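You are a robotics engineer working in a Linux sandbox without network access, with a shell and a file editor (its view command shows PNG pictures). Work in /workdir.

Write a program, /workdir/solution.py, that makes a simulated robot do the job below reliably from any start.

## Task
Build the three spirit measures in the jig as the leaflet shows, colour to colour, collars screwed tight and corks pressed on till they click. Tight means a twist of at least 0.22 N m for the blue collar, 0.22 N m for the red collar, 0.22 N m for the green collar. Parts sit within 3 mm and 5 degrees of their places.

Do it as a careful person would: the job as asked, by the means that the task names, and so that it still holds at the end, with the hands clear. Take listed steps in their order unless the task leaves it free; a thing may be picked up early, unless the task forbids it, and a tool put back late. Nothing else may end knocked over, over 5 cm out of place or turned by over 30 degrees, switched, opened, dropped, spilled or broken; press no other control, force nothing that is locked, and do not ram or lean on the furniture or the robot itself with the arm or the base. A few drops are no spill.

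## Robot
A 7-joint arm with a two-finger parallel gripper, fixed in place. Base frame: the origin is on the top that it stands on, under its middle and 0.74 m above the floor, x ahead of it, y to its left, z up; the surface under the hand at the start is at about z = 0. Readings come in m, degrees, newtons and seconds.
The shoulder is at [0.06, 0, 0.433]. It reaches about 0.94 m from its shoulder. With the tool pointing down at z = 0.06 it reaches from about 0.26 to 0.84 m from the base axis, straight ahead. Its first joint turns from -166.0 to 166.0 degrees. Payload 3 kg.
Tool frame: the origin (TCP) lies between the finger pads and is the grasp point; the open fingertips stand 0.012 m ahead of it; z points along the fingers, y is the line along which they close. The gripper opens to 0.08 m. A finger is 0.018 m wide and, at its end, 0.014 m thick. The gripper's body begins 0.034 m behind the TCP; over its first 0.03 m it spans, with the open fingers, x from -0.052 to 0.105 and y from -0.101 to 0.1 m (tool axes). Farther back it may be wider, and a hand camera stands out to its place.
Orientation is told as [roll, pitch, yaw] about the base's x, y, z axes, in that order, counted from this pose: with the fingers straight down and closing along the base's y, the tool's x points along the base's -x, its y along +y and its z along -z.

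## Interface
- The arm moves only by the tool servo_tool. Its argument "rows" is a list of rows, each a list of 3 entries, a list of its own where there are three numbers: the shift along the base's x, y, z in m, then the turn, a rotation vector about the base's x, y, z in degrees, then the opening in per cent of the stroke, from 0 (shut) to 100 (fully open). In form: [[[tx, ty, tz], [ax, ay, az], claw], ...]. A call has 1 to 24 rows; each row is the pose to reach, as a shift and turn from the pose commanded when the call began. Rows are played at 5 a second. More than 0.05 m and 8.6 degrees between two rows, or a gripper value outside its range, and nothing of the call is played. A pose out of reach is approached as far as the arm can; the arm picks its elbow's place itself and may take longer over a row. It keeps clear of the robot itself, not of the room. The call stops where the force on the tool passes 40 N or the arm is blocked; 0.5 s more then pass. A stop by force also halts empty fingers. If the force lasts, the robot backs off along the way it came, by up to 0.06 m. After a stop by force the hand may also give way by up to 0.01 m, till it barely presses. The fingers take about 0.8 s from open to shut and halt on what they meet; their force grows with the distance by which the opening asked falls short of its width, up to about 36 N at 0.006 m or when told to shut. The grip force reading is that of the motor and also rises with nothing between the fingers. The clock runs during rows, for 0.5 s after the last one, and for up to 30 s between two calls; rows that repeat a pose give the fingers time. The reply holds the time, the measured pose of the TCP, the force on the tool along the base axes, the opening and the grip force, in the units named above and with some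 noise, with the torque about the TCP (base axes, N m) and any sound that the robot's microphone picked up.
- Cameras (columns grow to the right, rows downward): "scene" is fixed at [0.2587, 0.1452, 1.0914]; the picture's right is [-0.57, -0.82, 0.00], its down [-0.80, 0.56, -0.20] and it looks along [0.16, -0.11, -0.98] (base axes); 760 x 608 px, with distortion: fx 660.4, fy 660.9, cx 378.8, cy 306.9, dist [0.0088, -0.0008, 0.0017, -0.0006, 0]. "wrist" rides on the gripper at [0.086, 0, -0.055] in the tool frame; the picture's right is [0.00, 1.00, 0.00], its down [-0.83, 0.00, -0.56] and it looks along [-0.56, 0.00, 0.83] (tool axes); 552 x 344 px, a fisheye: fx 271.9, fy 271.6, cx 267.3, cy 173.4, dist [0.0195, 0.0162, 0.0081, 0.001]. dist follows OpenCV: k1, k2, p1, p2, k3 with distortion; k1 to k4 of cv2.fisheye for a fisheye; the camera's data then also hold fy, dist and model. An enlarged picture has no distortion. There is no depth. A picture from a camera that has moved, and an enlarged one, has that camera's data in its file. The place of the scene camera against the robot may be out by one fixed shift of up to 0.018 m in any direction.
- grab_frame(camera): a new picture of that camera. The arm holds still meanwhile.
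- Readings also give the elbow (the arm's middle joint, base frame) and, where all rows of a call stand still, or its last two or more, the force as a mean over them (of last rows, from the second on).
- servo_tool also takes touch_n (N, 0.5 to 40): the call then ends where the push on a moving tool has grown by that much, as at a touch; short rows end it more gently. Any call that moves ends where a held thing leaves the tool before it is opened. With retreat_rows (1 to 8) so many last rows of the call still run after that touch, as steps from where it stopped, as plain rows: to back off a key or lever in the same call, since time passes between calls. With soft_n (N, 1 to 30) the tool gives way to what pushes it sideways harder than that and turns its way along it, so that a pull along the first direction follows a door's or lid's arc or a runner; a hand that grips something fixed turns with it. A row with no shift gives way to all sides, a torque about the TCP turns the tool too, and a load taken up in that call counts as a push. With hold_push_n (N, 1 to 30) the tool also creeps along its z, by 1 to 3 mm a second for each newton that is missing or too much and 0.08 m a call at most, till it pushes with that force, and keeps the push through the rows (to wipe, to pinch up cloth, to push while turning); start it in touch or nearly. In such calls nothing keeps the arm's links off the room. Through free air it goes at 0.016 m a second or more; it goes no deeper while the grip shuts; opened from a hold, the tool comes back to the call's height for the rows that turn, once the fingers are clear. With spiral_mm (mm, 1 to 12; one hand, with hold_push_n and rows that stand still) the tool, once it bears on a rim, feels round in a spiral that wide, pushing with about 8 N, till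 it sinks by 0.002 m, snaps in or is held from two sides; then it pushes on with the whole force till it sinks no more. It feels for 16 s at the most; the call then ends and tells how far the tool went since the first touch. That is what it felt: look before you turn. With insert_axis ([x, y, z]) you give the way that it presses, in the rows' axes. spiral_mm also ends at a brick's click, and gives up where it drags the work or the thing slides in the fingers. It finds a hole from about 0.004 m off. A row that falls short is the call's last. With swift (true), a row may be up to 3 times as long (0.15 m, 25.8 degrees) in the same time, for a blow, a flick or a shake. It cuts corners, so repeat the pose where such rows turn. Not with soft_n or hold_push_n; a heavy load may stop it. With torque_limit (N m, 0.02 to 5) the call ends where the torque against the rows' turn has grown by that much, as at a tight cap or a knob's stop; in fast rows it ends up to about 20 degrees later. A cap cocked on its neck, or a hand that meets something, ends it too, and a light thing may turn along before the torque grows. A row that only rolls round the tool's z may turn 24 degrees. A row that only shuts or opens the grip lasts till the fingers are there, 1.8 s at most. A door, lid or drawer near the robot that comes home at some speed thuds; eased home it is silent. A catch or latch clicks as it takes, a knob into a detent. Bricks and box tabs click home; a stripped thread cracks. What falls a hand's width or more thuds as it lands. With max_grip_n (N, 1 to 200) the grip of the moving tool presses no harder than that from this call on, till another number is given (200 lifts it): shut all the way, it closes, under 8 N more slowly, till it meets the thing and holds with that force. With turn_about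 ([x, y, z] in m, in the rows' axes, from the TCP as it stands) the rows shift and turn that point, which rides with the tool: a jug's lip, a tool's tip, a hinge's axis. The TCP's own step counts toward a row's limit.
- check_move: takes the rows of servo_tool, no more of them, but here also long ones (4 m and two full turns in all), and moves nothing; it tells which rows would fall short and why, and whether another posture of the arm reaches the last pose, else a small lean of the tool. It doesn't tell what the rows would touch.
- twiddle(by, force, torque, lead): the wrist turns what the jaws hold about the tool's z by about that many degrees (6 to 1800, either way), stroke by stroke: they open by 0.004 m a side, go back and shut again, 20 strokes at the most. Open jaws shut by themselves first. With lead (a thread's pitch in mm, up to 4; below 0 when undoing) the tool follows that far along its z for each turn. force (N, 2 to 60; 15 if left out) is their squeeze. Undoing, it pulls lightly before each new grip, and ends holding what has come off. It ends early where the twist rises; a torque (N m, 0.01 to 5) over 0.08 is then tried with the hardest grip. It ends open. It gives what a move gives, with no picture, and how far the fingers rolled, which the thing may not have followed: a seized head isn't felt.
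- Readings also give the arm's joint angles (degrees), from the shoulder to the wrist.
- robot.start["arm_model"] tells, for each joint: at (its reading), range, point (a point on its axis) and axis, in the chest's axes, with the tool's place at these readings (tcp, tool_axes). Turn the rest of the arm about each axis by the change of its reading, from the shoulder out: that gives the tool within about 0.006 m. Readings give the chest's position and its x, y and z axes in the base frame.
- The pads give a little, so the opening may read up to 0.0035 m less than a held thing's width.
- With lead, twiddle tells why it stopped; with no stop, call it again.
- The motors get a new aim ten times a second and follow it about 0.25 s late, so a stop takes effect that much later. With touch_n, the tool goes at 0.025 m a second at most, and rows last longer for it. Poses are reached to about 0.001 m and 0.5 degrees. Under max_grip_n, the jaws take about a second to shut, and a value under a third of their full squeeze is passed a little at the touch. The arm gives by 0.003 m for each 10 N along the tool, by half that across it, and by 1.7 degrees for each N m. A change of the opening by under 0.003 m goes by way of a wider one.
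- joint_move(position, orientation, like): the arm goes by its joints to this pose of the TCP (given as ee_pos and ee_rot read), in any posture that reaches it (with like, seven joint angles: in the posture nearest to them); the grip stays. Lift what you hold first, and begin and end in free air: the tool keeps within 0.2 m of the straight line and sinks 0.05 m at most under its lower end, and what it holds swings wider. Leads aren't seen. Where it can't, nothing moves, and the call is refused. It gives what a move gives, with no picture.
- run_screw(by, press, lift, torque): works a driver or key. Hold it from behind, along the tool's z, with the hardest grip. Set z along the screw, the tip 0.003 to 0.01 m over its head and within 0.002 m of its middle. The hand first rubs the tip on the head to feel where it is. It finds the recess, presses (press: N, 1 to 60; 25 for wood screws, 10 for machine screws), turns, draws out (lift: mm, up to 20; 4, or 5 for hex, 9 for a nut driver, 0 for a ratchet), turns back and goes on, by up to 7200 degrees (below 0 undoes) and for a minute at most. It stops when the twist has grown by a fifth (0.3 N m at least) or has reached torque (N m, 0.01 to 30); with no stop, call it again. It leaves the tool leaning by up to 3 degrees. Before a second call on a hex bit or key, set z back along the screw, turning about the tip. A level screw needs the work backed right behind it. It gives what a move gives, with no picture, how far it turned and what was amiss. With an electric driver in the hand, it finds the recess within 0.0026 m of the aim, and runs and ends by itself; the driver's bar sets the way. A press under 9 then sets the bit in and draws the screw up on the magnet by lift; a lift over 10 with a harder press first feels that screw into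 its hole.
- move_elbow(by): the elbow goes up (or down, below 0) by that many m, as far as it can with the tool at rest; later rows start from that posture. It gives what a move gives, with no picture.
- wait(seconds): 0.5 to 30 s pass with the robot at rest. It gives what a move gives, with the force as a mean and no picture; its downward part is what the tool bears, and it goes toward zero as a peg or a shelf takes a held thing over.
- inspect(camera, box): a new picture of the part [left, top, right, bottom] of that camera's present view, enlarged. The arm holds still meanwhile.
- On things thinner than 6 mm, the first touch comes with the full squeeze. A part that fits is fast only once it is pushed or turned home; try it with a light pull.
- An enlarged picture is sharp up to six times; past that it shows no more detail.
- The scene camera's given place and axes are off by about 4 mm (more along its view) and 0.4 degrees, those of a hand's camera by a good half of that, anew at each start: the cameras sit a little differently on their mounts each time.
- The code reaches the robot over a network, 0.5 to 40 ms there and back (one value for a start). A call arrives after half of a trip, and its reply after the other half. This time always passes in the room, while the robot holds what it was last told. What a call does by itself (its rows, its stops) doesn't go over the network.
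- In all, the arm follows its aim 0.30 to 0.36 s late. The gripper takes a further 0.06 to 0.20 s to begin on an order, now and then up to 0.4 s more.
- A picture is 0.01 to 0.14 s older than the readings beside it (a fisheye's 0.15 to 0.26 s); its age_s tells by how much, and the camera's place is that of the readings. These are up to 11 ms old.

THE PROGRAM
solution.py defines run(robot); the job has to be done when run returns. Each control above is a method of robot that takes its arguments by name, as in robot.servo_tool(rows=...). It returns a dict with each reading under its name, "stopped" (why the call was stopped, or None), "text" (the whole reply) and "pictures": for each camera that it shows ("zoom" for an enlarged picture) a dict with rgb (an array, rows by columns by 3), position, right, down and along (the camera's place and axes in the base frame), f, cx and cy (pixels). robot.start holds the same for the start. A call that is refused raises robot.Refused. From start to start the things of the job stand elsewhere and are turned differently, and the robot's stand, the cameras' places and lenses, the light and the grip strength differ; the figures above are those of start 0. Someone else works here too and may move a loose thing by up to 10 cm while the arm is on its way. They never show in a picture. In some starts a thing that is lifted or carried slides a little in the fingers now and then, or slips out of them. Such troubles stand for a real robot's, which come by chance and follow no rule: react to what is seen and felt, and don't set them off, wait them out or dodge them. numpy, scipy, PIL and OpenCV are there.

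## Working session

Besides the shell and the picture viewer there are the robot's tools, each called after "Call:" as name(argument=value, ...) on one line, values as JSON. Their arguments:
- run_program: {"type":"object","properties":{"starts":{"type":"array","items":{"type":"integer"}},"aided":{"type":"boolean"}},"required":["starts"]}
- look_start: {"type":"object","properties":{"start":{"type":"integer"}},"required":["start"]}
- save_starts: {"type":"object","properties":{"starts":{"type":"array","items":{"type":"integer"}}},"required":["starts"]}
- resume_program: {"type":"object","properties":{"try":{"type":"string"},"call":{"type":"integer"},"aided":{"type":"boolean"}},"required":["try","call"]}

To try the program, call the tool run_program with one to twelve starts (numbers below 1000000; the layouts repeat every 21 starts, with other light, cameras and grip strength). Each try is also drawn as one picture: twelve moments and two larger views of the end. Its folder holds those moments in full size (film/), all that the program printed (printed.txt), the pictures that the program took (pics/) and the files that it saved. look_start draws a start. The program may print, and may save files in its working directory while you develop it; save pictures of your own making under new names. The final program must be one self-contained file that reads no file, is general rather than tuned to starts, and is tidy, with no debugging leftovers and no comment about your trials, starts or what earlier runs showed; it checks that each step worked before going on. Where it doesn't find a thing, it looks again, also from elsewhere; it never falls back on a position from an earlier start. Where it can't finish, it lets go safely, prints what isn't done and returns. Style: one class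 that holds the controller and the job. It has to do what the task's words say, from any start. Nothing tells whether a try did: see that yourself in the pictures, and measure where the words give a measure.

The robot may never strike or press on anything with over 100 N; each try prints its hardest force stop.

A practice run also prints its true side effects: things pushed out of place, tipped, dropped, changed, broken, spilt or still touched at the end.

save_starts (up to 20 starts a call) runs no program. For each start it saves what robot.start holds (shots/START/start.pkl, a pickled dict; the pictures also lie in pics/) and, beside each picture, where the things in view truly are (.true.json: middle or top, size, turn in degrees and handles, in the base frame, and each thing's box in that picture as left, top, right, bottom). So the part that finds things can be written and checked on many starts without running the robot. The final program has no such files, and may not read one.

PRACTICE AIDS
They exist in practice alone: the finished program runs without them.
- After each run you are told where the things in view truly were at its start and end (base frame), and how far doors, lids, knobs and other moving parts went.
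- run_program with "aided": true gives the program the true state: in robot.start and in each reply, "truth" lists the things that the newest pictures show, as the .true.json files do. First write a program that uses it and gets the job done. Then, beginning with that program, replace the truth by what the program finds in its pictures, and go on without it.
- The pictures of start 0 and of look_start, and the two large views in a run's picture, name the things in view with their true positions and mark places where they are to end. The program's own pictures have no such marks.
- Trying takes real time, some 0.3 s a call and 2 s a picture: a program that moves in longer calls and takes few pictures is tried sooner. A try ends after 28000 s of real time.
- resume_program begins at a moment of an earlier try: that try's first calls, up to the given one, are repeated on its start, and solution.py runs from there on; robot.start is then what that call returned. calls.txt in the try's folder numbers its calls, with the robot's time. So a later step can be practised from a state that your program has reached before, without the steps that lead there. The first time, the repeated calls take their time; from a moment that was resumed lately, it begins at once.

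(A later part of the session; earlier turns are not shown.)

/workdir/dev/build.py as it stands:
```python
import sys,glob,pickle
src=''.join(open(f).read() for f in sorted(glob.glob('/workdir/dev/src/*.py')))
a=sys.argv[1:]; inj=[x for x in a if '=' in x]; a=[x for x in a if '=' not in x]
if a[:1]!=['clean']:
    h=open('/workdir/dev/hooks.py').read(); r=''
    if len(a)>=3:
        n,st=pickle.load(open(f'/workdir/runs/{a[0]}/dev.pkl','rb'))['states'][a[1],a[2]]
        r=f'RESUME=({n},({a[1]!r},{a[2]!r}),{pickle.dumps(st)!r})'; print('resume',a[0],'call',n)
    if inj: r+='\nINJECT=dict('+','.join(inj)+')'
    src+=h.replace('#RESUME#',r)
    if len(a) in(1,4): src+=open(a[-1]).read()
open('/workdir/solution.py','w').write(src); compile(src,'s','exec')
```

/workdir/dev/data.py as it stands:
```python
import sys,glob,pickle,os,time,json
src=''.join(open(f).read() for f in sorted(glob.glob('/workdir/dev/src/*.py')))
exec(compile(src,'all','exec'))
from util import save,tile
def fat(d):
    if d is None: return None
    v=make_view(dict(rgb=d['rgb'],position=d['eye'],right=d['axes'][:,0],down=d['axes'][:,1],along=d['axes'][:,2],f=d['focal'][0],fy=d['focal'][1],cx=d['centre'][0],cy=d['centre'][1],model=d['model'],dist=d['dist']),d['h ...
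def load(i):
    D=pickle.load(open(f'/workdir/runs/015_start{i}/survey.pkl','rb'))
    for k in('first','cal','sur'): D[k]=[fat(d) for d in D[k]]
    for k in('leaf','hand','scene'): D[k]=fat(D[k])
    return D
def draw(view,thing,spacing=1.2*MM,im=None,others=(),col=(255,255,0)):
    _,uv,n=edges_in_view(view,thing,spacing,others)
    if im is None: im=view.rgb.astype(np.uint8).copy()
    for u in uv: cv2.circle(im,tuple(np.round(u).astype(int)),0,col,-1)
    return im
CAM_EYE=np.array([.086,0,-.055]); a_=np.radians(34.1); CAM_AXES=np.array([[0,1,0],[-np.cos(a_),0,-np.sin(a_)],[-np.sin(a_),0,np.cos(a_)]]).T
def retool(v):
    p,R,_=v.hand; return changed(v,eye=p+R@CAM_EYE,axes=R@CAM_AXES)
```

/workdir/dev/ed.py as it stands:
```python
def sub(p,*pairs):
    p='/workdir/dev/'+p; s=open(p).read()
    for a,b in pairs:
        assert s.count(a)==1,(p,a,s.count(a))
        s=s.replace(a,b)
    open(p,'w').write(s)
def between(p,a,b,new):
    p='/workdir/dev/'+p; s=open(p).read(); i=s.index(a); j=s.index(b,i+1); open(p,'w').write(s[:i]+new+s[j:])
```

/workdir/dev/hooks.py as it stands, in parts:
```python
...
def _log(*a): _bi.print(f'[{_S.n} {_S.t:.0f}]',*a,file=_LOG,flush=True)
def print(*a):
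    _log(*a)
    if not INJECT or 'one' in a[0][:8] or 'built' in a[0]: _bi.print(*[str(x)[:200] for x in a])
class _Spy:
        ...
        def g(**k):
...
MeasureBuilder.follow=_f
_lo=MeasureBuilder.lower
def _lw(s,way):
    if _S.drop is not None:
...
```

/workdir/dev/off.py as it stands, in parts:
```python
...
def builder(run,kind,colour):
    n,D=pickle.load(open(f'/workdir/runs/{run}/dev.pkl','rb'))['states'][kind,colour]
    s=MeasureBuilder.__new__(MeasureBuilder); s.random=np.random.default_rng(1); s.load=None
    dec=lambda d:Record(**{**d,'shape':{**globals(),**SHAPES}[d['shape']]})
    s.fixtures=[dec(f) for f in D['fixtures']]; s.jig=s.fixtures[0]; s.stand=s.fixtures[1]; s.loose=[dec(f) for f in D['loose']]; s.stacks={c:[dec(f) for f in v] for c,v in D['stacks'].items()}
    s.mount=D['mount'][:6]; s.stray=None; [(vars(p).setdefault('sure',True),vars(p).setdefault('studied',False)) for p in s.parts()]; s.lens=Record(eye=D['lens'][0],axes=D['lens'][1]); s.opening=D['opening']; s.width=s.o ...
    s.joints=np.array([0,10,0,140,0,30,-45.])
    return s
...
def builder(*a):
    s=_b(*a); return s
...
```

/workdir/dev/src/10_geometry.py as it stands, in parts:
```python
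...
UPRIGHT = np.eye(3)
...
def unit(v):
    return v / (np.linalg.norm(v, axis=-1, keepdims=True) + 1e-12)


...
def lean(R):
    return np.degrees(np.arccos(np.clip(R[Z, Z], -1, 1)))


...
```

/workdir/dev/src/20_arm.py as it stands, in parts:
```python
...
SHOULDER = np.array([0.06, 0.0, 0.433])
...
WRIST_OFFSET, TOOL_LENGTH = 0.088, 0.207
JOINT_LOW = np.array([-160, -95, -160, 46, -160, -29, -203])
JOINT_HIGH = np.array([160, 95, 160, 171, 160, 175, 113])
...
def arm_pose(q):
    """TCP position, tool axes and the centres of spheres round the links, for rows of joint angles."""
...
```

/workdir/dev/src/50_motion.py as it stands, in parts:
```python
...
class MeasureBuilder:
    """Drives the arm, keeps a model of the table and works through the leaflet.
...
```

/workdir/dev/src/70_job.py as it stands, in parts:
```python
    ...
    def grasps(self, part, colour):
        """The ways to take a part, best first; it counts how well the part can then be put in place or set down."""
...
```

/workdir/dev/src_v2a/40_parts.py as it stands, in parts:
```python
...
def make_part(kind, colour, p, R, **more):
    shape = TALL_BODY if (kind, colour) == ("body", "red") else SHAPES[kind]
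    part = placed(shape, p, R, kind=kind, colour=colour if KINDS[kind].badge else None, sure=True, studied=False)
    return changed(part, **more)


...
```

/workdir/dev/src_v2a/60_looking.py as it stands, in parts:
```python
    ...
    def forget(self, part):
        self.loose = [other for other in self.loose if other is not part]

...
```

Call:
run_program(starts=[0])

```text
start 0: the program ran to its end; ended at 35 s after 26 calls; force stops 0; side effects: none; picture: runs/035_start0/film.png
truly, at the start (base frame, m): blue valve body middle [0.66, 0.263, 0.075], turned 61.0 degrees; seal ring middle [0.453, -0.079, 0.004], turned 134.0 degrees; plunger middle [0.832, 0.21, 0.013], turned 18.0 degrees; sight tube middle [0.273, -0.138, 0.022], turned -71.0 degrees; red valve body middle [0.614, 0.185, 0.082], turned -105.0 degrees; seal ring middle [0.563, 0.032, 0.004], turned 152.0 degrees; plunger middle [0.503, -0.003, 0.013], turned -3.0 degrees; sight tube middle [0.332, -0.256, 0.022], turned -150.0 degrees; spacer ring middle [0.171, -0.242, 0.011], turned 8.0 degrees; green valve body middle [0.697, 0.098, 0.075], turned 35.0 degrees; seal ring middle [0.486, 0.267, 0.004], turned 146.0 degrees; plunger middle [0.412, 0.194, 0.013], turned -152.0 degrees; sight tube middle [0.294, -0.326, 0.022], turned 22.0 degrees; blue collar middle [0.313, 0.169, 0.007], turned 29.0 degrees; blue cork middle [0.422, -0.171, 0.015], turned -133.0 degrees; red collar middle [0.532, -0.127, 0.007], turned 142.0 degrees
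truly, at the end (base frame, m): blue valve body middle [0.66, 0.263, 0.075], turned 61.0 degrees; seal ring middle [0.453, -0.079, 0.004], turned 134.0 degrees; plunger middle [0.832, 0.21, 0.013], turned 18.0 degrees; sight tube middle [0.273, -0.138, 0.022], turned -71.0 degrees; red valve body middle [0.614, 0.185, 0.082], turned -105.0 degrees; seal ring middle [0.563, 0.032, 0.004], turned 152.0 degrees; plunger middle [0.503, -0.003, 0.013], turned -3.0 degrees; sight tube middle [0.332, -0.256, 0.022], turned -150.0 degrees; spacer ring middle [0.171, -0.242, 0.011], turned 8.0 degrees; green valve body middle [0.697, 0.098, 0.075], turned 35.0 degrees; seal ring middle [0.486, 0.267, 0.004], turned 146.0 degrees; plunger middle [0.412, 0.194, 0.013], turned -152.0 degrees; sight tube middle [0.294, -0.326, 0.022], turned 22.0 degrees; blue collar middle [0.313, 0.169, 0.007], turned 29.0 degrees; blue cork middle [0.422, -0.171, 0.015], turned -133.0 degrees; red collar middle [0.532, -0.127, 0.007], turned 142.0 degrees
90 True [ 6.9 34.9  0.1 90.1 -0.3 25.   0.3] 0.7939 2.4
60 True [ 6.8 35.2  0.2 59.4 -0.4 25.7  0.3] 0.8931 1.8
48 True [ 6.9 34.9  0.2 48.  -0.6 25.4  0.3] 0.9171 1.2
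44 True [ 7.  34.9  0.2 44.2 -0.6 24.9  0.4] 0.9236 1.0
42 True [ 6.9 34.9  0.2 42.1 -0.5 24.8  0.4] 0.9265 1.0
40 True [ 6.9 35.1  0.2 39.7 -0.5 25.5  0.5] 0.9287 0.9
37 True [ 6.9 35.1  0.2 36.7 -0.6 25.3  0.5] 0.9322 1.0
34 True [ 6.9 35.4  0.3 33.4 -0.5 25.4  0.4] 0.9352 1.0
solution.py:1759: UserWarning: Gimbal lock detected. Setting third angle to zero since it is not possible to uniquely determine all angles.
  (EXPERIMENT(b) if 'EXPERIMENT' in globals() else b.run())
30 True [ 6.9 34.5  0.3 31.  -0.6 24.4  0.3] 0.9375 1.0
servo [ 6.9 36.5  0.3 52.5 -0.7 26.   0.7] 0.908 []
servo [ 6.8 38.5  0.4 48.9 -0.6 27.5  0.5] 0.9126 []
servo [ 6.8 41.8  0.4 42.9 -0.6 30.2  0.5] 0.9188 []
servo [ 6.9 45.7  0.3 35.8 -0.6 33.4  0.5] 0.9238 []
servo [ 6.9 50.   0.4 28.1 -0.7 36.9  0.5] 0.9256 ['out of reach, approached as far as the arm can: row 1 (row 1: the arm is stretched; short by 0.004 m']
servo [ 6.9 50.   0.4 28.1 -0.7 36.9  0.5] 0.9257 ['out of reach, approached as far as the arm can: row 1 (row 1: the arm is stretched; short by 0.005 m']
hop 1 0.009 0.9
hop 2 0.018 0.9
hop 4 0.037 1.0
hop -8 0.074 1.2
hop 16 0.148 1.3
hop -32 0.292 2.5
real 31 s cpu 1
```

```bash
cd /workdir/dev; sed -i 's/JOINT_LOW = np.array(\[-160, -95, -160, 46,/JOINT_LOW = np.array([-160, -95, -160, 35,/' src/20_arm.py; cat > t27.py <<'E'
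from off import *
s=builder('031_start30','plunger','green')
P=[p for p in s.loose if p.kind=='plunger']; print([p.p for p in P])
part=P[0]
for kind in ('plunger','seal','cork'):
  for d in (0.80,0.82,0.839,0.848,0.855):
    s.forget(part); part=make_part(kind,'green',np.r_[SHOULDER[:2]+d*unit(np.array([0.362,0.757])),0],UPRIGHT); s.loose.append(part)
    t=time.time(); g=s.grasps(part,'green'); print(kind,d,len(g),[(round(o.cost,1),round(lean(-o.path[0][1])),o.joints.round()) for o in g[:1]],'%.0fs'%(time.time()-t))
E
python t27.py
```

```text
[array([ 0.422,  0.757, -0.   ])]
plunger 0.8 14 [(np.float64(2.9), 12, array([  63.,   71.,    2.,   60.,   -5.,   38., -173.]))] 1s
plunger 0.82 12 [(np.float64(3.8), 22, array([  63.,   71.,    2.,   63.,   -8.,   24., -170.]))] 2s
plunger 0.839 9 [(np.float64(5.8), 32, array([  51.,   76.,   19.,   61.,  -18.,   14., -191.]))] 3s
plunger 0.848 5 [(np.float64(8.0), 32, array([  55.,   78.,   15.,   57.,   -8.,   16., -197.]))] 3s
plunger 0.855 0 [] 3s
seal 0.8 95 [(np.float64(8.2), 46, array([53., 71., 14., 67., 62., 26., 73.]))] 6s
seal 0.82 34 [(np.float64(5.4), 32, array([ 65.,  74.,  -3.,  59.,  49.,  29., 103.]))] 5s
seal 0.839 10 [(np.float64(8.6), 32, array([  50.,   79.,   22.,   58.,  -14.,   16., -203.]))] 6s
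seal 0.848 0 [] 5s
seal 0.855 0 [] 5s
cork 0.8 14 [(np.float64(2.4), 12, array([  63.,   71.,    2.,   59.,   -5.,   38., -173.]))] 2s
cork 0.82 12 [(np.float64(3.4), 22, array([  63.,   71.,    2.,   63.,   -8.,   24., -170.]))] 2s
cork 0.839 8 [(np.float64(5.9), 32, array([  51.,   77.,   19.,   61.,  -18.,   14., -191.]))] 3s
cork 0.848 4 [(np.float64(8.6), 32, array([  55.,   78.,   15.,   56.,   -8.,   16., -197.]))] 4s
cork 0.855 0 [] 3s
```

```bash
cd /workdir/dev; python - <<'E'
from ed import *
sub('hooks.py',("_lo=MeasureBuilder.lower\n","""_cr=MeasureBuilder.carrying_route
def _crr(s,goal):
    t=_time.process_time(); c=_cr(s,goal)
    _log('    carry','NONE' if c is None else 'n %d zmax %.2f'%(len(c),arm_pose(c)[0][:,2].max()),'%.1fs'%(_time.process_time()-t)); return c
MeasureBuilder.carrying_route=_crr
_nt=MeasureBuilder.note
def _n(s,reply):
    try: _nt(s,reply)
    except RuntimeError: _log('    SLIP at',np.round(s.p,3),'in',_sys._getframe(1).f_code.co_name,_sys._getframe(2).f_code.co_name,_sys._getframe(3).f_code.co_name); raise
MeasureBuilder.note=_n
_lo=MeasureBuilder.lower
"""))
E
python build.py
```

```text
(no output)
```

Call:
run_program(starts=[27,30,21,22])

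```text
start 27: the program ran to its end; ended at 2147 s after 1021 calls; force stops 0; side effects: none; picture: runs/036_start27/film.png
truly, at the start (base frame, m): blue valve body middle [0.269, 0.575, 0.075], turned -33.0 degrees; seal ring middle [0.407, 0.166, 0.004], turned 135.0 degrees; plunger middle [0.499, 0.598, 0.013], turned -117.0 degrees; sight tube middle [0.465, -0.119, 0.022], turned -24.0 degrees; red valve body middle [0.448, 0.474, 0.082], turned 66.0 degrees; seal ring middle [0.079, 0.425, 0.004], turned 164.0 degrees; plunger middle [0.151, 0.255, 0.013], turned -25.0 degrees; sight tube middle [0.319, -0.004, 0.022], turned -89.0 degrees; spacer ring middle [0.386, 0.061, 0.011], turned -51.0 degrees; green valve body middle [0.049, 0.334, 0.075], turned -111.0 degrees; seal ring middle [0.314, 0.408, 0.004], turned 18.0 degrees; plunger middle [0.204, 0.459, 0.013], turned 174.0 degrees; sight tube middle [0.344, -0.08, 0.022], turned -25.0 degrees; blue collar middle [0.242, -0.043, 0.007], turned -63.0 degrees; blue cork middle [0.373, 0.282, 0.015], turned -167.0 degrees; red collar middle [0.32, -0.184, 0.007], turned 175.0 degrees
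truly, at the end (base frame, m): blue valve body middle [0.265, 0.295, 0.083], turned 91.0 degrees; seal ring middle [0.264, 0.295, 0.071], turned 130.0 degrees; plunger middle [0.266, 0.104, 0.095], turned -27.0 degrees; sight tube middle [0.265, 0.105, 0.097], turned 108.0 degrees; red valve body middle [0.265, 0.2, 0.09], turned -89.0 degrees; seal ring middle [0.266, 0.105, 0.071], turned 125.0 degrees; plunger middle [0.264, 0.295, 0.095], turned -39.0 degrees; sight tube middle [0.265, 0.295, 0.097], turned -112.0 degrees; spacer ring middle [0.266, 0.2, 0.123], turned -56.0 degrees; green valve body middle [0.266, 0.105, 0.083], turned -89.0 degrees; seal ring middle [0.265, 0.2, 0.071], turned -89.0 degrees; plunger middle [0.266, 0.2, 0.095], turned 133.0 degrees; sight tube middle [0.265, 0.199, 0.097], turned 42.0 degrees; blue collar middle [0.265, 0.295, 0.126], turned -152.0 degrees; blue cork middle [0.265, 0.295, 0.149], turned -167.0 degrees; red collar middle [0.265, 0.2, 0.141], turned 56.0 degrees
blue seal: the seal caught on its way down
green plunger: the plunger is not in the fingers
green cork: the cork is not in the fingers
The three measures are built.
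real 3053 s cpu 599

start 30: the program ran to its end; ended at 1593 s after 762 calls; force stops 0; side effects: none; picture: runs/036_start30/film.png
truly, at the start (base frame, m): blue valve body middle [0.15, 0.484, 0.075], turned -122.0 degrees; seal ring middle [0.22, 0.611, 0.004], turned 19.0 degrees; plunger middle [0.363, 0.451, 0.013], turned 65.0 degrees; sight tube middle [0.146, 0.272, 0.022], turned 84.0 degrees; red valve body middle [0.449, 0.728, 0.082], turned -6.0 degrees; seal ring middle [0.456, 0.618, 0.004], turned -84.0 degrees; plunger middle [0.279, 0.755, 0.013], turned 112.0 degrees; sight tube middle [0.463, 0.171, 0.022], turned -110.0 degrees; spacer ring middle [0.397, -0.07, 0.011], turned 84.0 degrees; green valve body middle [0.42, 0.53, 0.075], turned 146.0 degrees; seal ring middle [0.091, 0.6, 0.004], turned 179.0 degrees; plunger middle [0.358, 0.708, 0.013], turned -49.0 degrees; sight tube middle [0.222, 0.173, 0.022], turned -143.0 degrees; blue collar middle [0.315, 0.018, 0.007], turned -54.0 degrees; blue cork middle [0.209, 0.059, 0.015], turned 120.0 degrees; red collar middle [0.358, 0.16, 0.007], turned -173.0 degrees
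truly, at the end (base frame, m): blue valve body middle [0.265, 0.495, 0.083], turned -91.0 degrees; seal ring middle [0.266, 0.495, 0.071], turned -29.0 degrees; plunger middle [0.265, 0.495, 0.095], turned 106.0 degrees; sight tube middle [0.265, 0.495, 0.097], turned 4.0 degrees; red valve body middle [0.265, 0.4, 0.09], turned -89.0 degrees; seal ring middle [0.265, 0.305, 0.071], turned 110.0 degrees; plunger middle [0.266, 0.306, 0.095], turned -22.0 degrees; sight tube middle [0.265, 0.305, 0.097], turned -49.0 degrees; spacer ring middle [0.264, 0.4, 0.123], turned 141.0 degrees; green valve body middle [0.265, 0.305, 0.083], turned 91.0 degrees; seal ring middle [0.265, 0.4, 0.071], turned 24.0 degrees; plunger middle [0.264, 0.4, 0.095], turned -40.0 degrees; sight tube middle [0.265, 0.4, 0.097], turned 59.0 degrees; blue collar middle [0.265, 0.495, 0.126], turned 85.0 degrees; blue cork middle [0.265, 0.495, 0.149], turned 68.0 degrees; red collar middle [0.265, 0.4, 0.141], turned -173.0 degrees
red cork: the cork is not in the fingers
The three measures are built.
real 2330 s cpu 349

start 21: the program ran to its end; ended at 1779 s after 877 calls; force stops 0; side effects: none; picture: runs/036_start21/film.png
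truly, at the start (base frame, m): blue valve body middle [0.66, 0.263, 0.075], turned 61.0 degrees; seal ring middle [0.453, -0.079, 0.004], turned 134.0 degrees; plunger middle [0.832, 0.21, 0.013], turned 18.0 degrees; sight tube middle [0.273, -0.138, 0.022], turned -71.0 degrees; red valve body middle [0.614, 0.185, 0.082], turned -105.0 degrees; seal ring middle [0.563, 0.032, 0.004], turned 152.0 degrees; plunger middle [0.503, -0.003, 0.013], turned -3.0 degrees; sight tube middle [0.332, -0.256, 0.022], turned -150.0 degrees; spacer ring middle [0.171, -0.242, 0.011], turned 8.0 degrees; green valve body middle [0.697, 0.098, 0.075], turned 35.0 degrees; seal ring middle [0.486, 0.267, 0.004], turned 146.0 degrees; plunger middle [0.412, 0.194, 0.013], turned -152.0 degrees; sight tube middle [0.294, -0.326, 0.022], turned 22.0 degrees; blue collar middle [0.313, 0.169, 0.007], turned 29.0 degrees; blue cork middle [0.422, -0.171, 0.015], turned -133.0 degrees; red collar middle [0.532, -0.127, 0.007], turned 142.0 degrees
truly, at the end (base frame, m): blue valve body middle [0.467, 0.092, 0.083], turned 46.0 degrees; seal ring middle [0.467, 0.092, 0.071], turned 132.0 degrees; plunger middle [0.332, -0.043, 0.095], turned 53.0 degrees; sight tube middle [0.467, 0.092, 0.097], turned -84.0 degrees; red valve body middle [0.4, 0.025, 0.09], turned -134.0 degrees; seal ring middle [0.4, 0.025, 0.071], turned 168.0 degrees; plunger middle [0.466, 0.092, 0.095], turned 46.0 degrees; sight tube middle [0.399, 0.025, 0.097], turned -59.0 degrees; spacer ring middle [0.4, 0.025, 0.123], turned -66.0 degrees; green valve body middle [0.332, -0.042, 0.083], turned 46.0 degrees; seal ring middle [0.333, -0.042, 0.071], turned 47.0 degrees; plunger middle [0.4, 0.025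, 0.095], turned -126.0 degrees; sight tube middle [0.332, -0.042, 0.097], turned 148.0 degrees; blue collar middle [0.467, 0.092, 0.126], turned 3.0 degrees; blue cork middle [0.467, 0.092, 0.149], turned -70.0 degrees; red collar middle [0.4, 0.025, 0.141], turned -173.0 degrees
red seal: the seal caught on its way down
green seal: the seal is not where it was
The three measures are built.
real 2539 s cpu 352

start 22: the program ran to its end; ended at 1759 s after 872 calls; force stops 0; side effects: none; picture: runs/036_start22/film.png
truly, at the start (base frame, m): blue valve body middle [0.413, 0.428, 0.075], turned 48.0 degrees; seal ring middle [0.549, 0.557, 0.004], turned -37.0 degrees; plunger middle [0.259, 0.783, 0.013], turned 26.0 degrees; sight tube middle [0.244, 0.02, 0.022], turned 85.0 degrees; red valve body middle [0.349, 0.794, 0.082], turned -1.0 degrees; seal ring middle [0.152, 0.652, 0.004], turned -92.0 degrees; plunger middle [0.071, 0.73, 0.013], turned -37.0 degrees; sight tube middle [0.463, 0.268, 0.022], turned 154.0 degrees; spacer ring middle [0.385, 0.335, 0.011], turned -31.0 degrees; green valve body middle [0.259, 0.479, 0.075], turned 79.0 degrees; seal ring middle [0.447, 0.551, 0.004], turned -46.0 degrees; plunger middle [0.264, 0.567, 0.013], turned 165.0 degrees; sight tube middle [0.539, 0.0, 0.022], turned -165.0 degrees; blue collar middle [0.259, -0.073, 0.007], turned 136.0 degrees; blue cork middle [0.366, -0.044, 0.015], turned 40.0 degrees; red collar middle [0.35, -0.152, 0.007], turned 149.0 degrees
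truly, at the end (base frame, m): blue valve body middle [0.266, 0.395, 0.083], turned 91.0 degrees; seal ring middle [0.266, 0.206, 0.071], turned 158.0 degrees; plunger middle [0.266, 0.205, 0.095], turned 39.0 degrees; sight tube middle [0.265, 0.3, 0.097], turned -63.0 degrees; red valve body middle [0.265, 0.3, 0.09], turned 91.0 degrees; seal ring middle [0.265, 0.299, 0.071], turned 94.0 degrees; plunger middle [0.265, 0.3, 0.095], turned 5.0 degrees; sight tube middle [0.266, 0.395, 0.097], turned 177.0 degrees; spacer ring middle [0.265, 0.3, 0.123], turned -77.0 degrees; green valve body middle [0.266, 0.205, 0.083], turned -89.0 degrees; seal ring middle [0.266, 0.395, 0.071], turned -119.0 degrees; sight tube middle [0.266, 0.205, 0.097], turned -31.0 degrees; blue collar middle [0.266, 0.395, 0.126], turned -53.0 degrees; blue cork middle [0.266, 0.395, 0.149], turned 79.0 degrees; red collar middle [0.265, 0.3, 0.141], turned -167.0 degrees; red cork middle [0.265, 0.3, 0.164], turned -49.0 degrees
blue plunger: the plunger is not in the fingers
red collar: there is no room to turn the collar
The three measures are built.
real 2519 s cpu 328
```

```bash
cd /workdir/dev; cat lg.sh; for r in 27 30 21 22; do echo "## $r: carries $(grep -c 'carry n' ../runs/036_start$r/log.txt) none $(grep -c 'carry NONE' ../runs/036_start$r/log.txt) refused $(grep -c REFUSED ../runs/036_start$r/log.txt) like $(grep -c ' like ' ../runs/036_start$r/log.txt)"; grep -E "SLIP|RESULT|no way|no room" ../runs/036_start$r/log.txt | cut -c1-150; done; ./lg.sh 036_start27 "blue seal" 170
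```

```text
#!/bin/bash
# lg.sh run "colour kind"
awk -v a="===== $2" 'index($0,a){f=1;print;next} f&&/=====/{exit} f' /workdir/runs/$1/log.txt | grep -v "\] like\|REFUSED\| at \[\|search_pose\|recognise " | sed -e 's/servo_tool STOP stopped in row/STOP/; s/fall 0 //; s/  */ /g; s/\[ /[/g' | cut -c1-${3:-150}
## 27: carries 21 none 5 refused 0 like 7
[58 136]     no way deliver 0
[286 587] RESULT blue seal drop None ok attempts 2 100s
[427 821]     SLIP at [0.499 0.598 0.089] in servo move pick_up
[488 928] RESULT green plunger drop None ok attempts 3 128s
[912 1887]     SLIP at [ 0.222 -0.187  0.191] in hop <genexpr> follow
[946 2004]     no way deliver 0
[1018 2144] RESULT green cork drop None ok attempts 4 286s
## 30: carries 20 none 0 refused 0 like 1
[688 1423]     SLIP at [0.383 0.285 0.15 ] in hop <genexpr> follow
[731 1543] RESULT red cork drop None ok attempts 3 153s
## 21: carries 19 none 3 refused 0 like 1
[279 499] RESULT red seal drop None ok attempts 2 117s
[342 660] RESULT green seal drop None ok attempts 3 161s
## 22: carries 16 none 9 refused 0 like 14
[298 500]     SLIP at [0.265 0.566 0.088] in servo move pick_up
[346 611] RESULT blue plunger drop None ok attempts 3 131s
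[662 1218]     no way tighten 31
[662 1218] red collar: there is no room to turn the collar
[688 1359] RESULT red collar drop None ok attempts 2 211s
[223 486] ===== blue seal call 223
[223 486] -- attempt 1 call 223
[226 508] way fetch 324 cost 8.3 gap 9 tilt 46 [43 37 -5 130 -36 54 -14]
[229 511] fit014 sight_part seal p [406.6 166.2 0. ] d [0. 0.2 0. ] rot [0. 0. 0.] sup 0.97
[232 520] carry n 7 zmax 0.22 0.4s
[239 528] way deliver 16 cost 0.2 gap 47 tilt 46 [59 20 3 132 -14 73 -8]
[241 529] fit015 measure_load seal p [-11. -0. 11.5] d [0.6 -0. -0.5] rot [0.1 -0.1 0. ] sup 0.98
[241 529] fit016 measure_body body p [265. 295.1 8. ] d [0.2 0.3 0. ] rot [0. -0. 0.3] sup 0.82
[247 540] STOP 4: touch None [0.2648, 0.2955, 0.0952] [0.3, -0.1, 0.5] 0.037
[249 542] STOP 4: touch None [0.2663, 0.2962, 0.0955] [-0.4, -0.3, 1.2] 0.037
[252 546] STOP 4: touch None [0.2644, 0.2955, 0.095] [-0.1, 0.1, -0.5] 0.037
[257 551] STOP 4: touch None [0.2662, 0.2969, 0.096] [-0.4, 0.2, 1.7] 0.037
[259 553] STOP 4: touch None [0.264, 0.295, 0.0959] [0.8, 0.5, 0.1] 0.037
[267 562] STOP 4: touch None [0.2648, 0.2973, 0.0955] [0.1, 0.2, 0.2] 0.037
[270 566] STOP 3: touch None [0.2649, 0.294, 0.096] [-0.2, 0.9, -0.7] 0.037
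[271 567] blue seal: the seal caught on its way down
[273 568] -- attempt 2 call 273
[273 568] carry n 3 zmax 0.23 0.1s
[275 571] way deliver 16 cost 0.1 gap 46 tilt 46 [59 20 3 132 -15 73 -8]
[277 572] fit017 measure_load seal p [-10.9 -0. 11.5] d [0.1 -0. -0. ] rot [0.1 0.1 0. ] sup 0.97
[277 572] fit018 measure_body body p [264.8 295.3 8. ] d [-0.2 0.1 0. ] rot [0. 0. 0.1] sup 0.81
[281 582] STOP 6: touch None [0.2638, 0.2958, 0.0831] [0.2, 0.5, 0.4] 0.037
[281 582] let go seal [264, 295, 71] lean 0 force [0.2, 0.5, 0.4] w 0.037
[286 587] fit019 glance_at seal p [264. 295.1 66.4] d [-0.8 -0.2 -0.6] rot [-0.3 -0.5 -0. ] sup 0.93
[286 587] RESULT blue seal drop None ok attempts 2 100s
```

View /workdir/runs/036_start22/film.png

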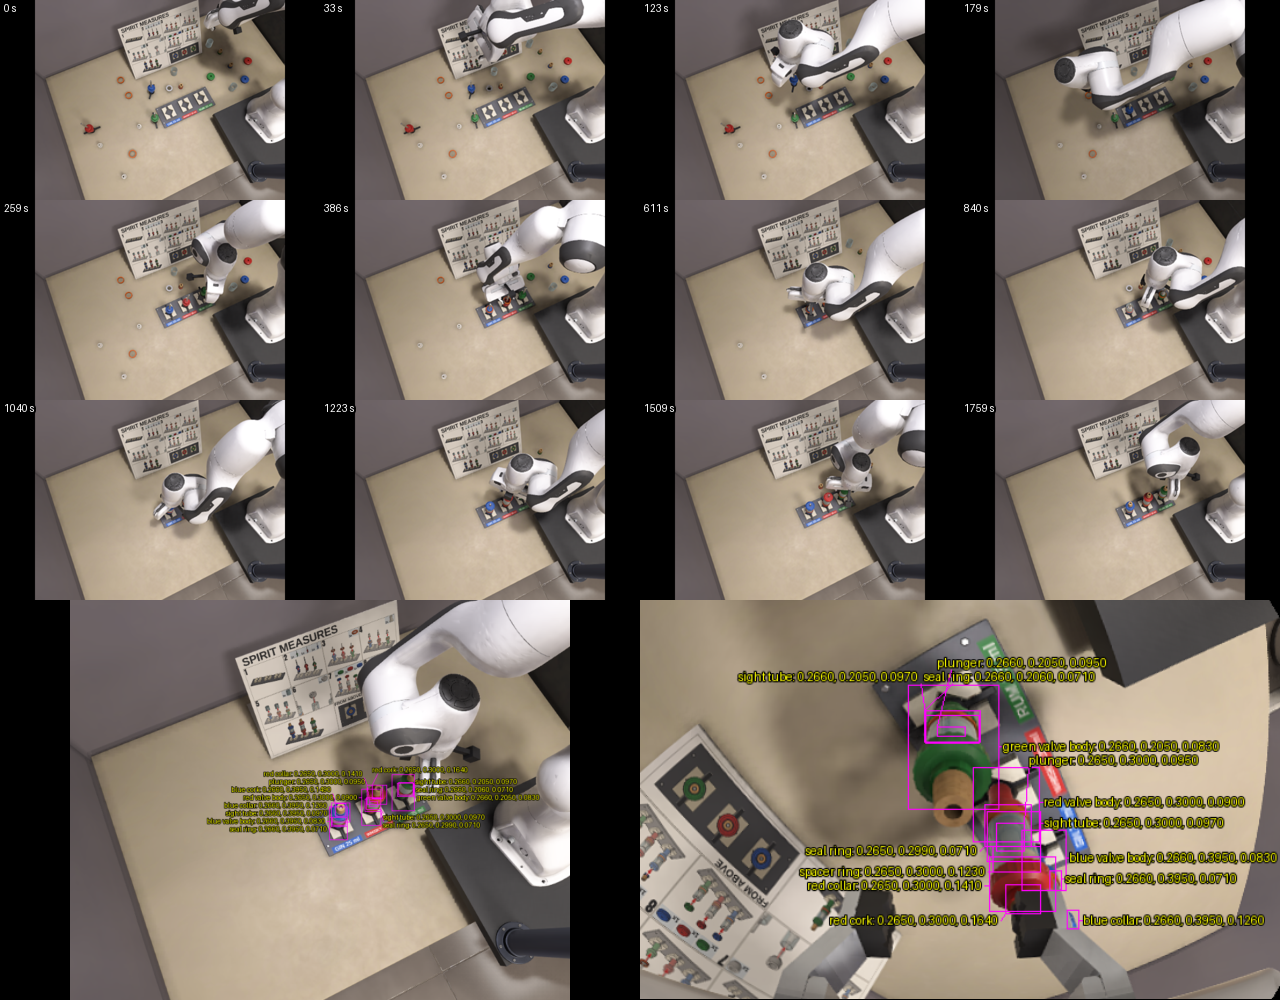

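```bash
cd /workdir/dev; ./lg.sh 036_start22 "red collar" 170 | grep -v twiddle; grep -A12 "no way tighten" ../runs/036_start22/log.txt | cut -c1-170 | head -20; grep " like " ../runs/036_start22/log.txt | cut -c1-150; ./lg.sh 036_start27 "green cork" 170
```

```text
[617 1148] ===== red collar call 617
[617 1148] -- attempt 1 call 617
[620 1154] way fetch 60 cost 1.1 gap 17 tilt 0 [-27 28 -3 161 -10 -10 -62]
[623 1157] fit060 sight_part collar p [349.5 -152.2 0. ] d [-0.3 -0.1 0. ] rot [0. 0. 0.] sup 0.73
[627 1166] carry n 16 zmax 0.22 0.4s
[642 1182] way deliver 36 cost 0.6 gap 50 tilt 0 [47 -1 9 163 1 19 -65]
[644 1184] fit061 measure_load collar p [0.2 0.2 14.2] d [-0.2 0.2 0.2] rot [-0. 0.1 0. ] sup 0.84
[644 1184] fit062 measure_body body p [264.9 299.7 8. ] d [-0.1 0.3 0. ] rot [-0. -0.1 -0.1] sup 0.63
[647 1189] STOP 10: touch None [0.2643, 0.3005, 0.1514] [-0.3, -0.5, 1.6] 0.0418
[647 1189] let go collar red [264, 300, 144] lean 0 force [-0.3, -0.5, 1.6] w 0.0418
[652 1194] fit063 glance_at collar p [264.6 299.8 137. ] d [-0.2 0. 3. ] rot [-1.1 -1.3 -0. ] sup 0.50
[662 1218] no way tighten 31
[662 1218] red collar: there is no room to turn the collar
[665 1221] -- attempt 2 call 665
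[666 1223] way tighten 31 cost 2.5 gap 44 tilt 0 [11 0 44 163 0 17 -74]
[686 1358] turned 1260
[688 1359] fit064 glance_at collar p [264.7 299.8 133.6] d [-0. 0. -0.4] rot [-0.1 -0.1 0. ] sup 0.67
[688 1359] RESULT red collar drop None ok attempts 2 211s
[662 1218]     no way tighten 31
[662 1218] red collar: there is no room to turn the collar
[663 1218]     at [0.265 0.3   0.199] 0.0542
[665 1221]   -- attempt 2 call 665
[666 1223]     way tighten 31 cost 2.5 gap 44 tilt 0 fall 0 [ 11   0  44 163   0  17 -74]
[683 1339] twiddle STOP the twist at the wrist rose to the torque asked for None [0.2637, 0.2991, 0.1482] [0.0, -0.3, -0.6] 0.0642
[683 1339]   twiddle stopped: the twist at the wrist rose to the torque asked for [0.2637, 0.2991, 0.1482]
[685 1357] twiddle STOP the twist at the wrist rose to the torque asked for None [0.2647, 0.3001, 0.1488] [-0.9, 0.2, 0.0] 0.0658
[685 1357]   twiddle stopped: the twist at the wrist rose to the torque asked for [0.2647, 0.3001, 0.1488]
[686 1358]   turned 1260
[688 1359]     fit064 glance_at collar p [264.7 299.8 133.6] d [-0.   0.  -0.4] rot [-0.1 -0.1  0. ] sup 0.67
[688 1359] RESULT red collar drop None ok attempts 2 211s
[688 1359] ===== green collar call 688
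[133 236] like [ 72.   2.   3. 155.  -1.  23.   2.] [60.2, 1.8, 14.8, 154.9, -1.9, 23.4, 3.2]
[482 819] like [ 53.  -3.   7. 156.  65.  16.  34.] [40.4, -3.1, 19.7, 155.7, 66.2, 16.6, 33.6]
[547 926] like [  46.   -2.    8.  161.    1.   22. -159.] [34.3, -2.3, 20.4, 160.7, 2.4, 21.5, -159.9]
[653 1197] like [ 11.   0.  44. 163.  -0.  17. -74.] [42.7, 0.0, 12.9, 162.8, 0.0, 17.3, -74.6]
[654 1199] like [  11.    0.   44.  163.   -0.   17. -104.] [42.3, 0.1, 13.3, 162.8, -0.1, 17.3, -104.4]
[655 1201] like [  11.    0.   44.  163.   -0.   17. -134.] [42.0, 0.1, 13.7, 162.8, -0.3, 17.2, -134.1]
[656 1203] like [  11.    0.   44.  163.   -0.   17. -164.] [41.5, 0.2, 14.1, 162.8, -0.3, 17.1, -164.0]
[657 1207] like [ 11.   0.  44. 163.  -0.  17. -44.] [40.6, 0.1, 14.9, 162.8, -0.2, 17.2, -44.2]
[658 1208] like [ 11.   0.  44. 163.  -0.  17. -74.] [40.2, 0.2, 15.4, 162.7, -0.4, 17.2, -74.1]
[659 1210] like [  11.    0.   44.  163.   -0.   17. -104.] [39.8, 0.1, 15.9, 162.7, -0.4, 17.3, -103.9]
[660 1212] like [  11.    0.   44.  163.   -0.   17. -134.] [39.4, 0.2, 16.2, 162.7, -0.5, 17.2, -134.0]
[661 1214] like [  11.    0.   44.  163.   -0.   17. -164.] [39.0, 0.2, 16.6, 162.7, -0.5, 17.0, -164.2]
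[662 1218] like [ 11.   0.  44. 163.  -0.  17. -44.] [38.5, 0.2, 17.1, 162.6, -0.4, 17.3, -43.9]
[699 1382] like [ 15.  23.  10. 164.  34.  -8. -51.] [17.0, 22.4, 5.3, 165.4, 18.6, -7.9, -39.2]
[897 1858] ===== green cork call 897
[897 1858] -- attempt 1 call 897
[900 1865] way fetch 60 cost 3.0 gap 29 tilt 0 [-52 28 5 150 129 -3 -62]
[903 1868] fit080 sight_part cork p [192.9 -233.8 0. ] d [-0.1 -0. 0. ] rot [0. 0. 0.] sup 0.91
[907 1878] carry n 11 zmax 0.20 2.1s
[912 1887] joint_move STOP the held thing left the tool thud [0.2216, -0.1874, 0.1913] [-0.3, -0.3, 0.0] 0.0
[912 1887] green cork: the cork is not in the fingers
[915 1890] -- attempt 2 call 915
[929 1914] candidates 3 ['cork'] 8 ['cork green [235, -320, 11] lean 98 0.60', 'cork red [143, -7, 11] lean 98 0.31', 'cork green [122, -129, 11] lean 98 0.17', 'cork red
[940 1964] fit081 study cork p [243. -332.6 12.9] d [0.6 0.7 -0.6] rot [-0.2 0.2 2.1] sup 0.82
[940 1964] -- attempt 3 call 940
[941 1996] way fetch 45 cost 29.1 gap 11 tilt 0 [-64 28 -4 155 -32 -4 22]
[946 2004] no way deliver 0
[946 2004] carry NONE 1.5s
[946 2004] carry NONE 1.5s
[946 2004] carry NONE 1.6s
[960 2029] way set_down 139 cost 6.9 gap 5 tilt 60 [-30 43 2 118 -26 77 -8]
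[961 2033] let go cork green [340, -241, 23] lean 38 force [-0.1, -0.3, -0.8] w 0.0179
[976 2054] candidates 3 ['cork'] 1 ['cork green [355, -240, 15] lean 0 0.84'] lowest [] unsure [] 5s
[987 2079] fit082 study cork p [355.4 -240.3 0. ] d [0.6 -0.1 0. ] rot [-0. -0.1 0. ] sup 0.91
[987 2079] -- attempt 4 call 987
[988 2106] way fetch 60 cost 2.9 gap 29 tilt 0 [-34 27 0 153 24 0 -47]
[993 2114] carry n 13 zmax 0.20 0.6s
[1008 2132] way deliver 36 cost 2.8 gap 39 tilt 0 [-37 10 73 157 153 -22 1]
[1010 2133] fit083 measure_load cork p [-0. 0.1 26.5] d [0.3 0.1 0.1] rot [-0.3 0.3 0. ] sup 0.94
[1010 2133] fit084 measure_body body p [265.4 104.6 8. ] d [0.1 0.2 0. ] rot [-0.3 0. -0. ] sup 0.72
[1013 2139] STOP 8: touch snap [0.2656, 0.1058, 0.1602] [-0.6, -0.3, -0.4] 0.0182
[1013 2139] let go cork green [266, 106, 149] lean 0 force [-0.6, -0.3, -0.4] w 0.0182
[1018 2144] fit085 glance_at cork p [265.5 105. 133.8] d [0.2 0. 0.3] rot [0.2 0. 0. ] sup 0.87
[1018 2144] RESULT green cork drop None ok attempts 4 286s
[1021 2147] The three measures are built.
```

```bash
cd /workdir/dev; ./lg.sh 036_start21 "red seal" 150; grep -h -B3 "let go seal" ../runs/03[16]_start*/log.txt | grep -c "STOP"; for f in ../runs/03[16]_start*/log.txt; do awk '/=====/{if(n)printf "%s:%d ",k,n; k=$4" "$5; n=0} /servo_tool STOP/{n++} END{print ""}' $f | tr ' ' '\n' | paste -sd' ' | grep -oE "(seal|tube|spacer|body|plunger):[0-9]+" | paste -sd' '; done
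```

```text
[218 382] ===== red seal call 218
[218 382] -- attempt 1 call 218
[221 414] way fetch 206 cost 10.6 gap 9 tilt 46 [-13 47 6 109 35 61 25]
[224 416] fit018 sight_part seal p [563. 31.6 0. ] d [0. -0.2 0. ] rot [0. 0. 0.] sup 0.92
[228 426] carry n 7 zmax 0.21 0.1s
[235 434] way deliver 2 cost 3.5 gap 6 tilt 46 [-6 12 -2 142 28 68 16]
[237 435] fit019 measure_load seal p [-12.4 -0.1 11.3] d [0.3 -0.1 -0. ] rot [-0. -0.5 -0. ] sup 0.93
[237 435] fit020 measure_body body p [399.8 25.2 8. ] d [-0.1 0.4 0. ] rot [0. -0. 0.2] sup 0.69
[240 443] STOP 4: touch None [0.4002, 0.0261, 0.0962] [0.6, -0.3, -0.3] 0.0375
[243 446] STOP 4: touch None [0.4001, 0.0257, 0.0959] [-0.1, 0.4, -0.5] 0.0375
[245 449] STOP 4: touch None [0.3995, 0.0252, 0.0968] [-0.2, -0.6, 0.1] 0.0375
[247 451] STOP 3: touch None [0.3997, 0.0267, 0.0965] [0.8, 0.3, 0.8] 0.0375
[249 453] STOP 4: touch None [0.3994, 0.0248, 0.096] [0.0, 0.5, 1.0] 0.0375
[251 456] STOP 4: touch None [0.3991, 0.0265, 0.0962] [-0.3, -0.2, 0.1] 0.0375
[254 459] STOP 4: touch None [0.3999, 0.0246, 0.0963] [-0.1, -0.4, 0.3] 0.0375
[255 461] red seal: the seal caught on its way down
[257 462] -- attempt 2 call 257
[257 462] carry n 3 zmax 0.23 0.1s
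[259 464] way deliver 2 cost 3.2 gap 7 tilt 46 [-7 13 -1 142 28 68 16]
[261 466] fit021 measure_load seal p [-12. -0.1 11.4] d [0.3 -0. 0.2] rot [0. 2.7 0. ] sup 0.92
[261 466] fit022 measure_body body p [399.4 24.9 8. ] d [-0.3 -0.3 0. ] rot [0.1 -0. -0.2] sup 0.68
[263 473] let go seal [400, 25, 72] lean 0 force [0.8, 0.1, 0.2] w 0.0375
[268 479] fit023 glance_at seal p [399.2 25.1 69.3] d [-0.2 0.4 2.3] rot [-0.8 3.5 -0. ] sup 0.81
[279 499] fit024 search_measure seal p [398.3 23.6 67.5] d [-1.1 -1.2 -11.5] rot [-4.5 3.4 0. ] sup 0.50
[279 499] fit025 fit_on_seat seal p [399.4 24.8 67.7] d [0. 0.1 0.7] rot [-1. 1. 0.] sup 0.74
[279 499] RESULT red seal drop None ok attempts 2 117s
27
body:1 body:1 body:1 seal:3 seal:8
body:1 body:1 body:1 seal:1 seal:5 seal:1 tube:1
body:2 body:1 body:1 seal:1 seal:2 seal:1
body:1 body:1 seal:1 seal:1 seal:1 spacer:1
body:1 body:1 body:1 seal:2 seal:7 seal:1
body:1 body:1 body:1 seal:1 seal:1 seal:1
body:2 body:1 body:1 seal:8 seal:1 seal:1
body:1 body:1 body:1 seal:1 seal:1 seal:1
```

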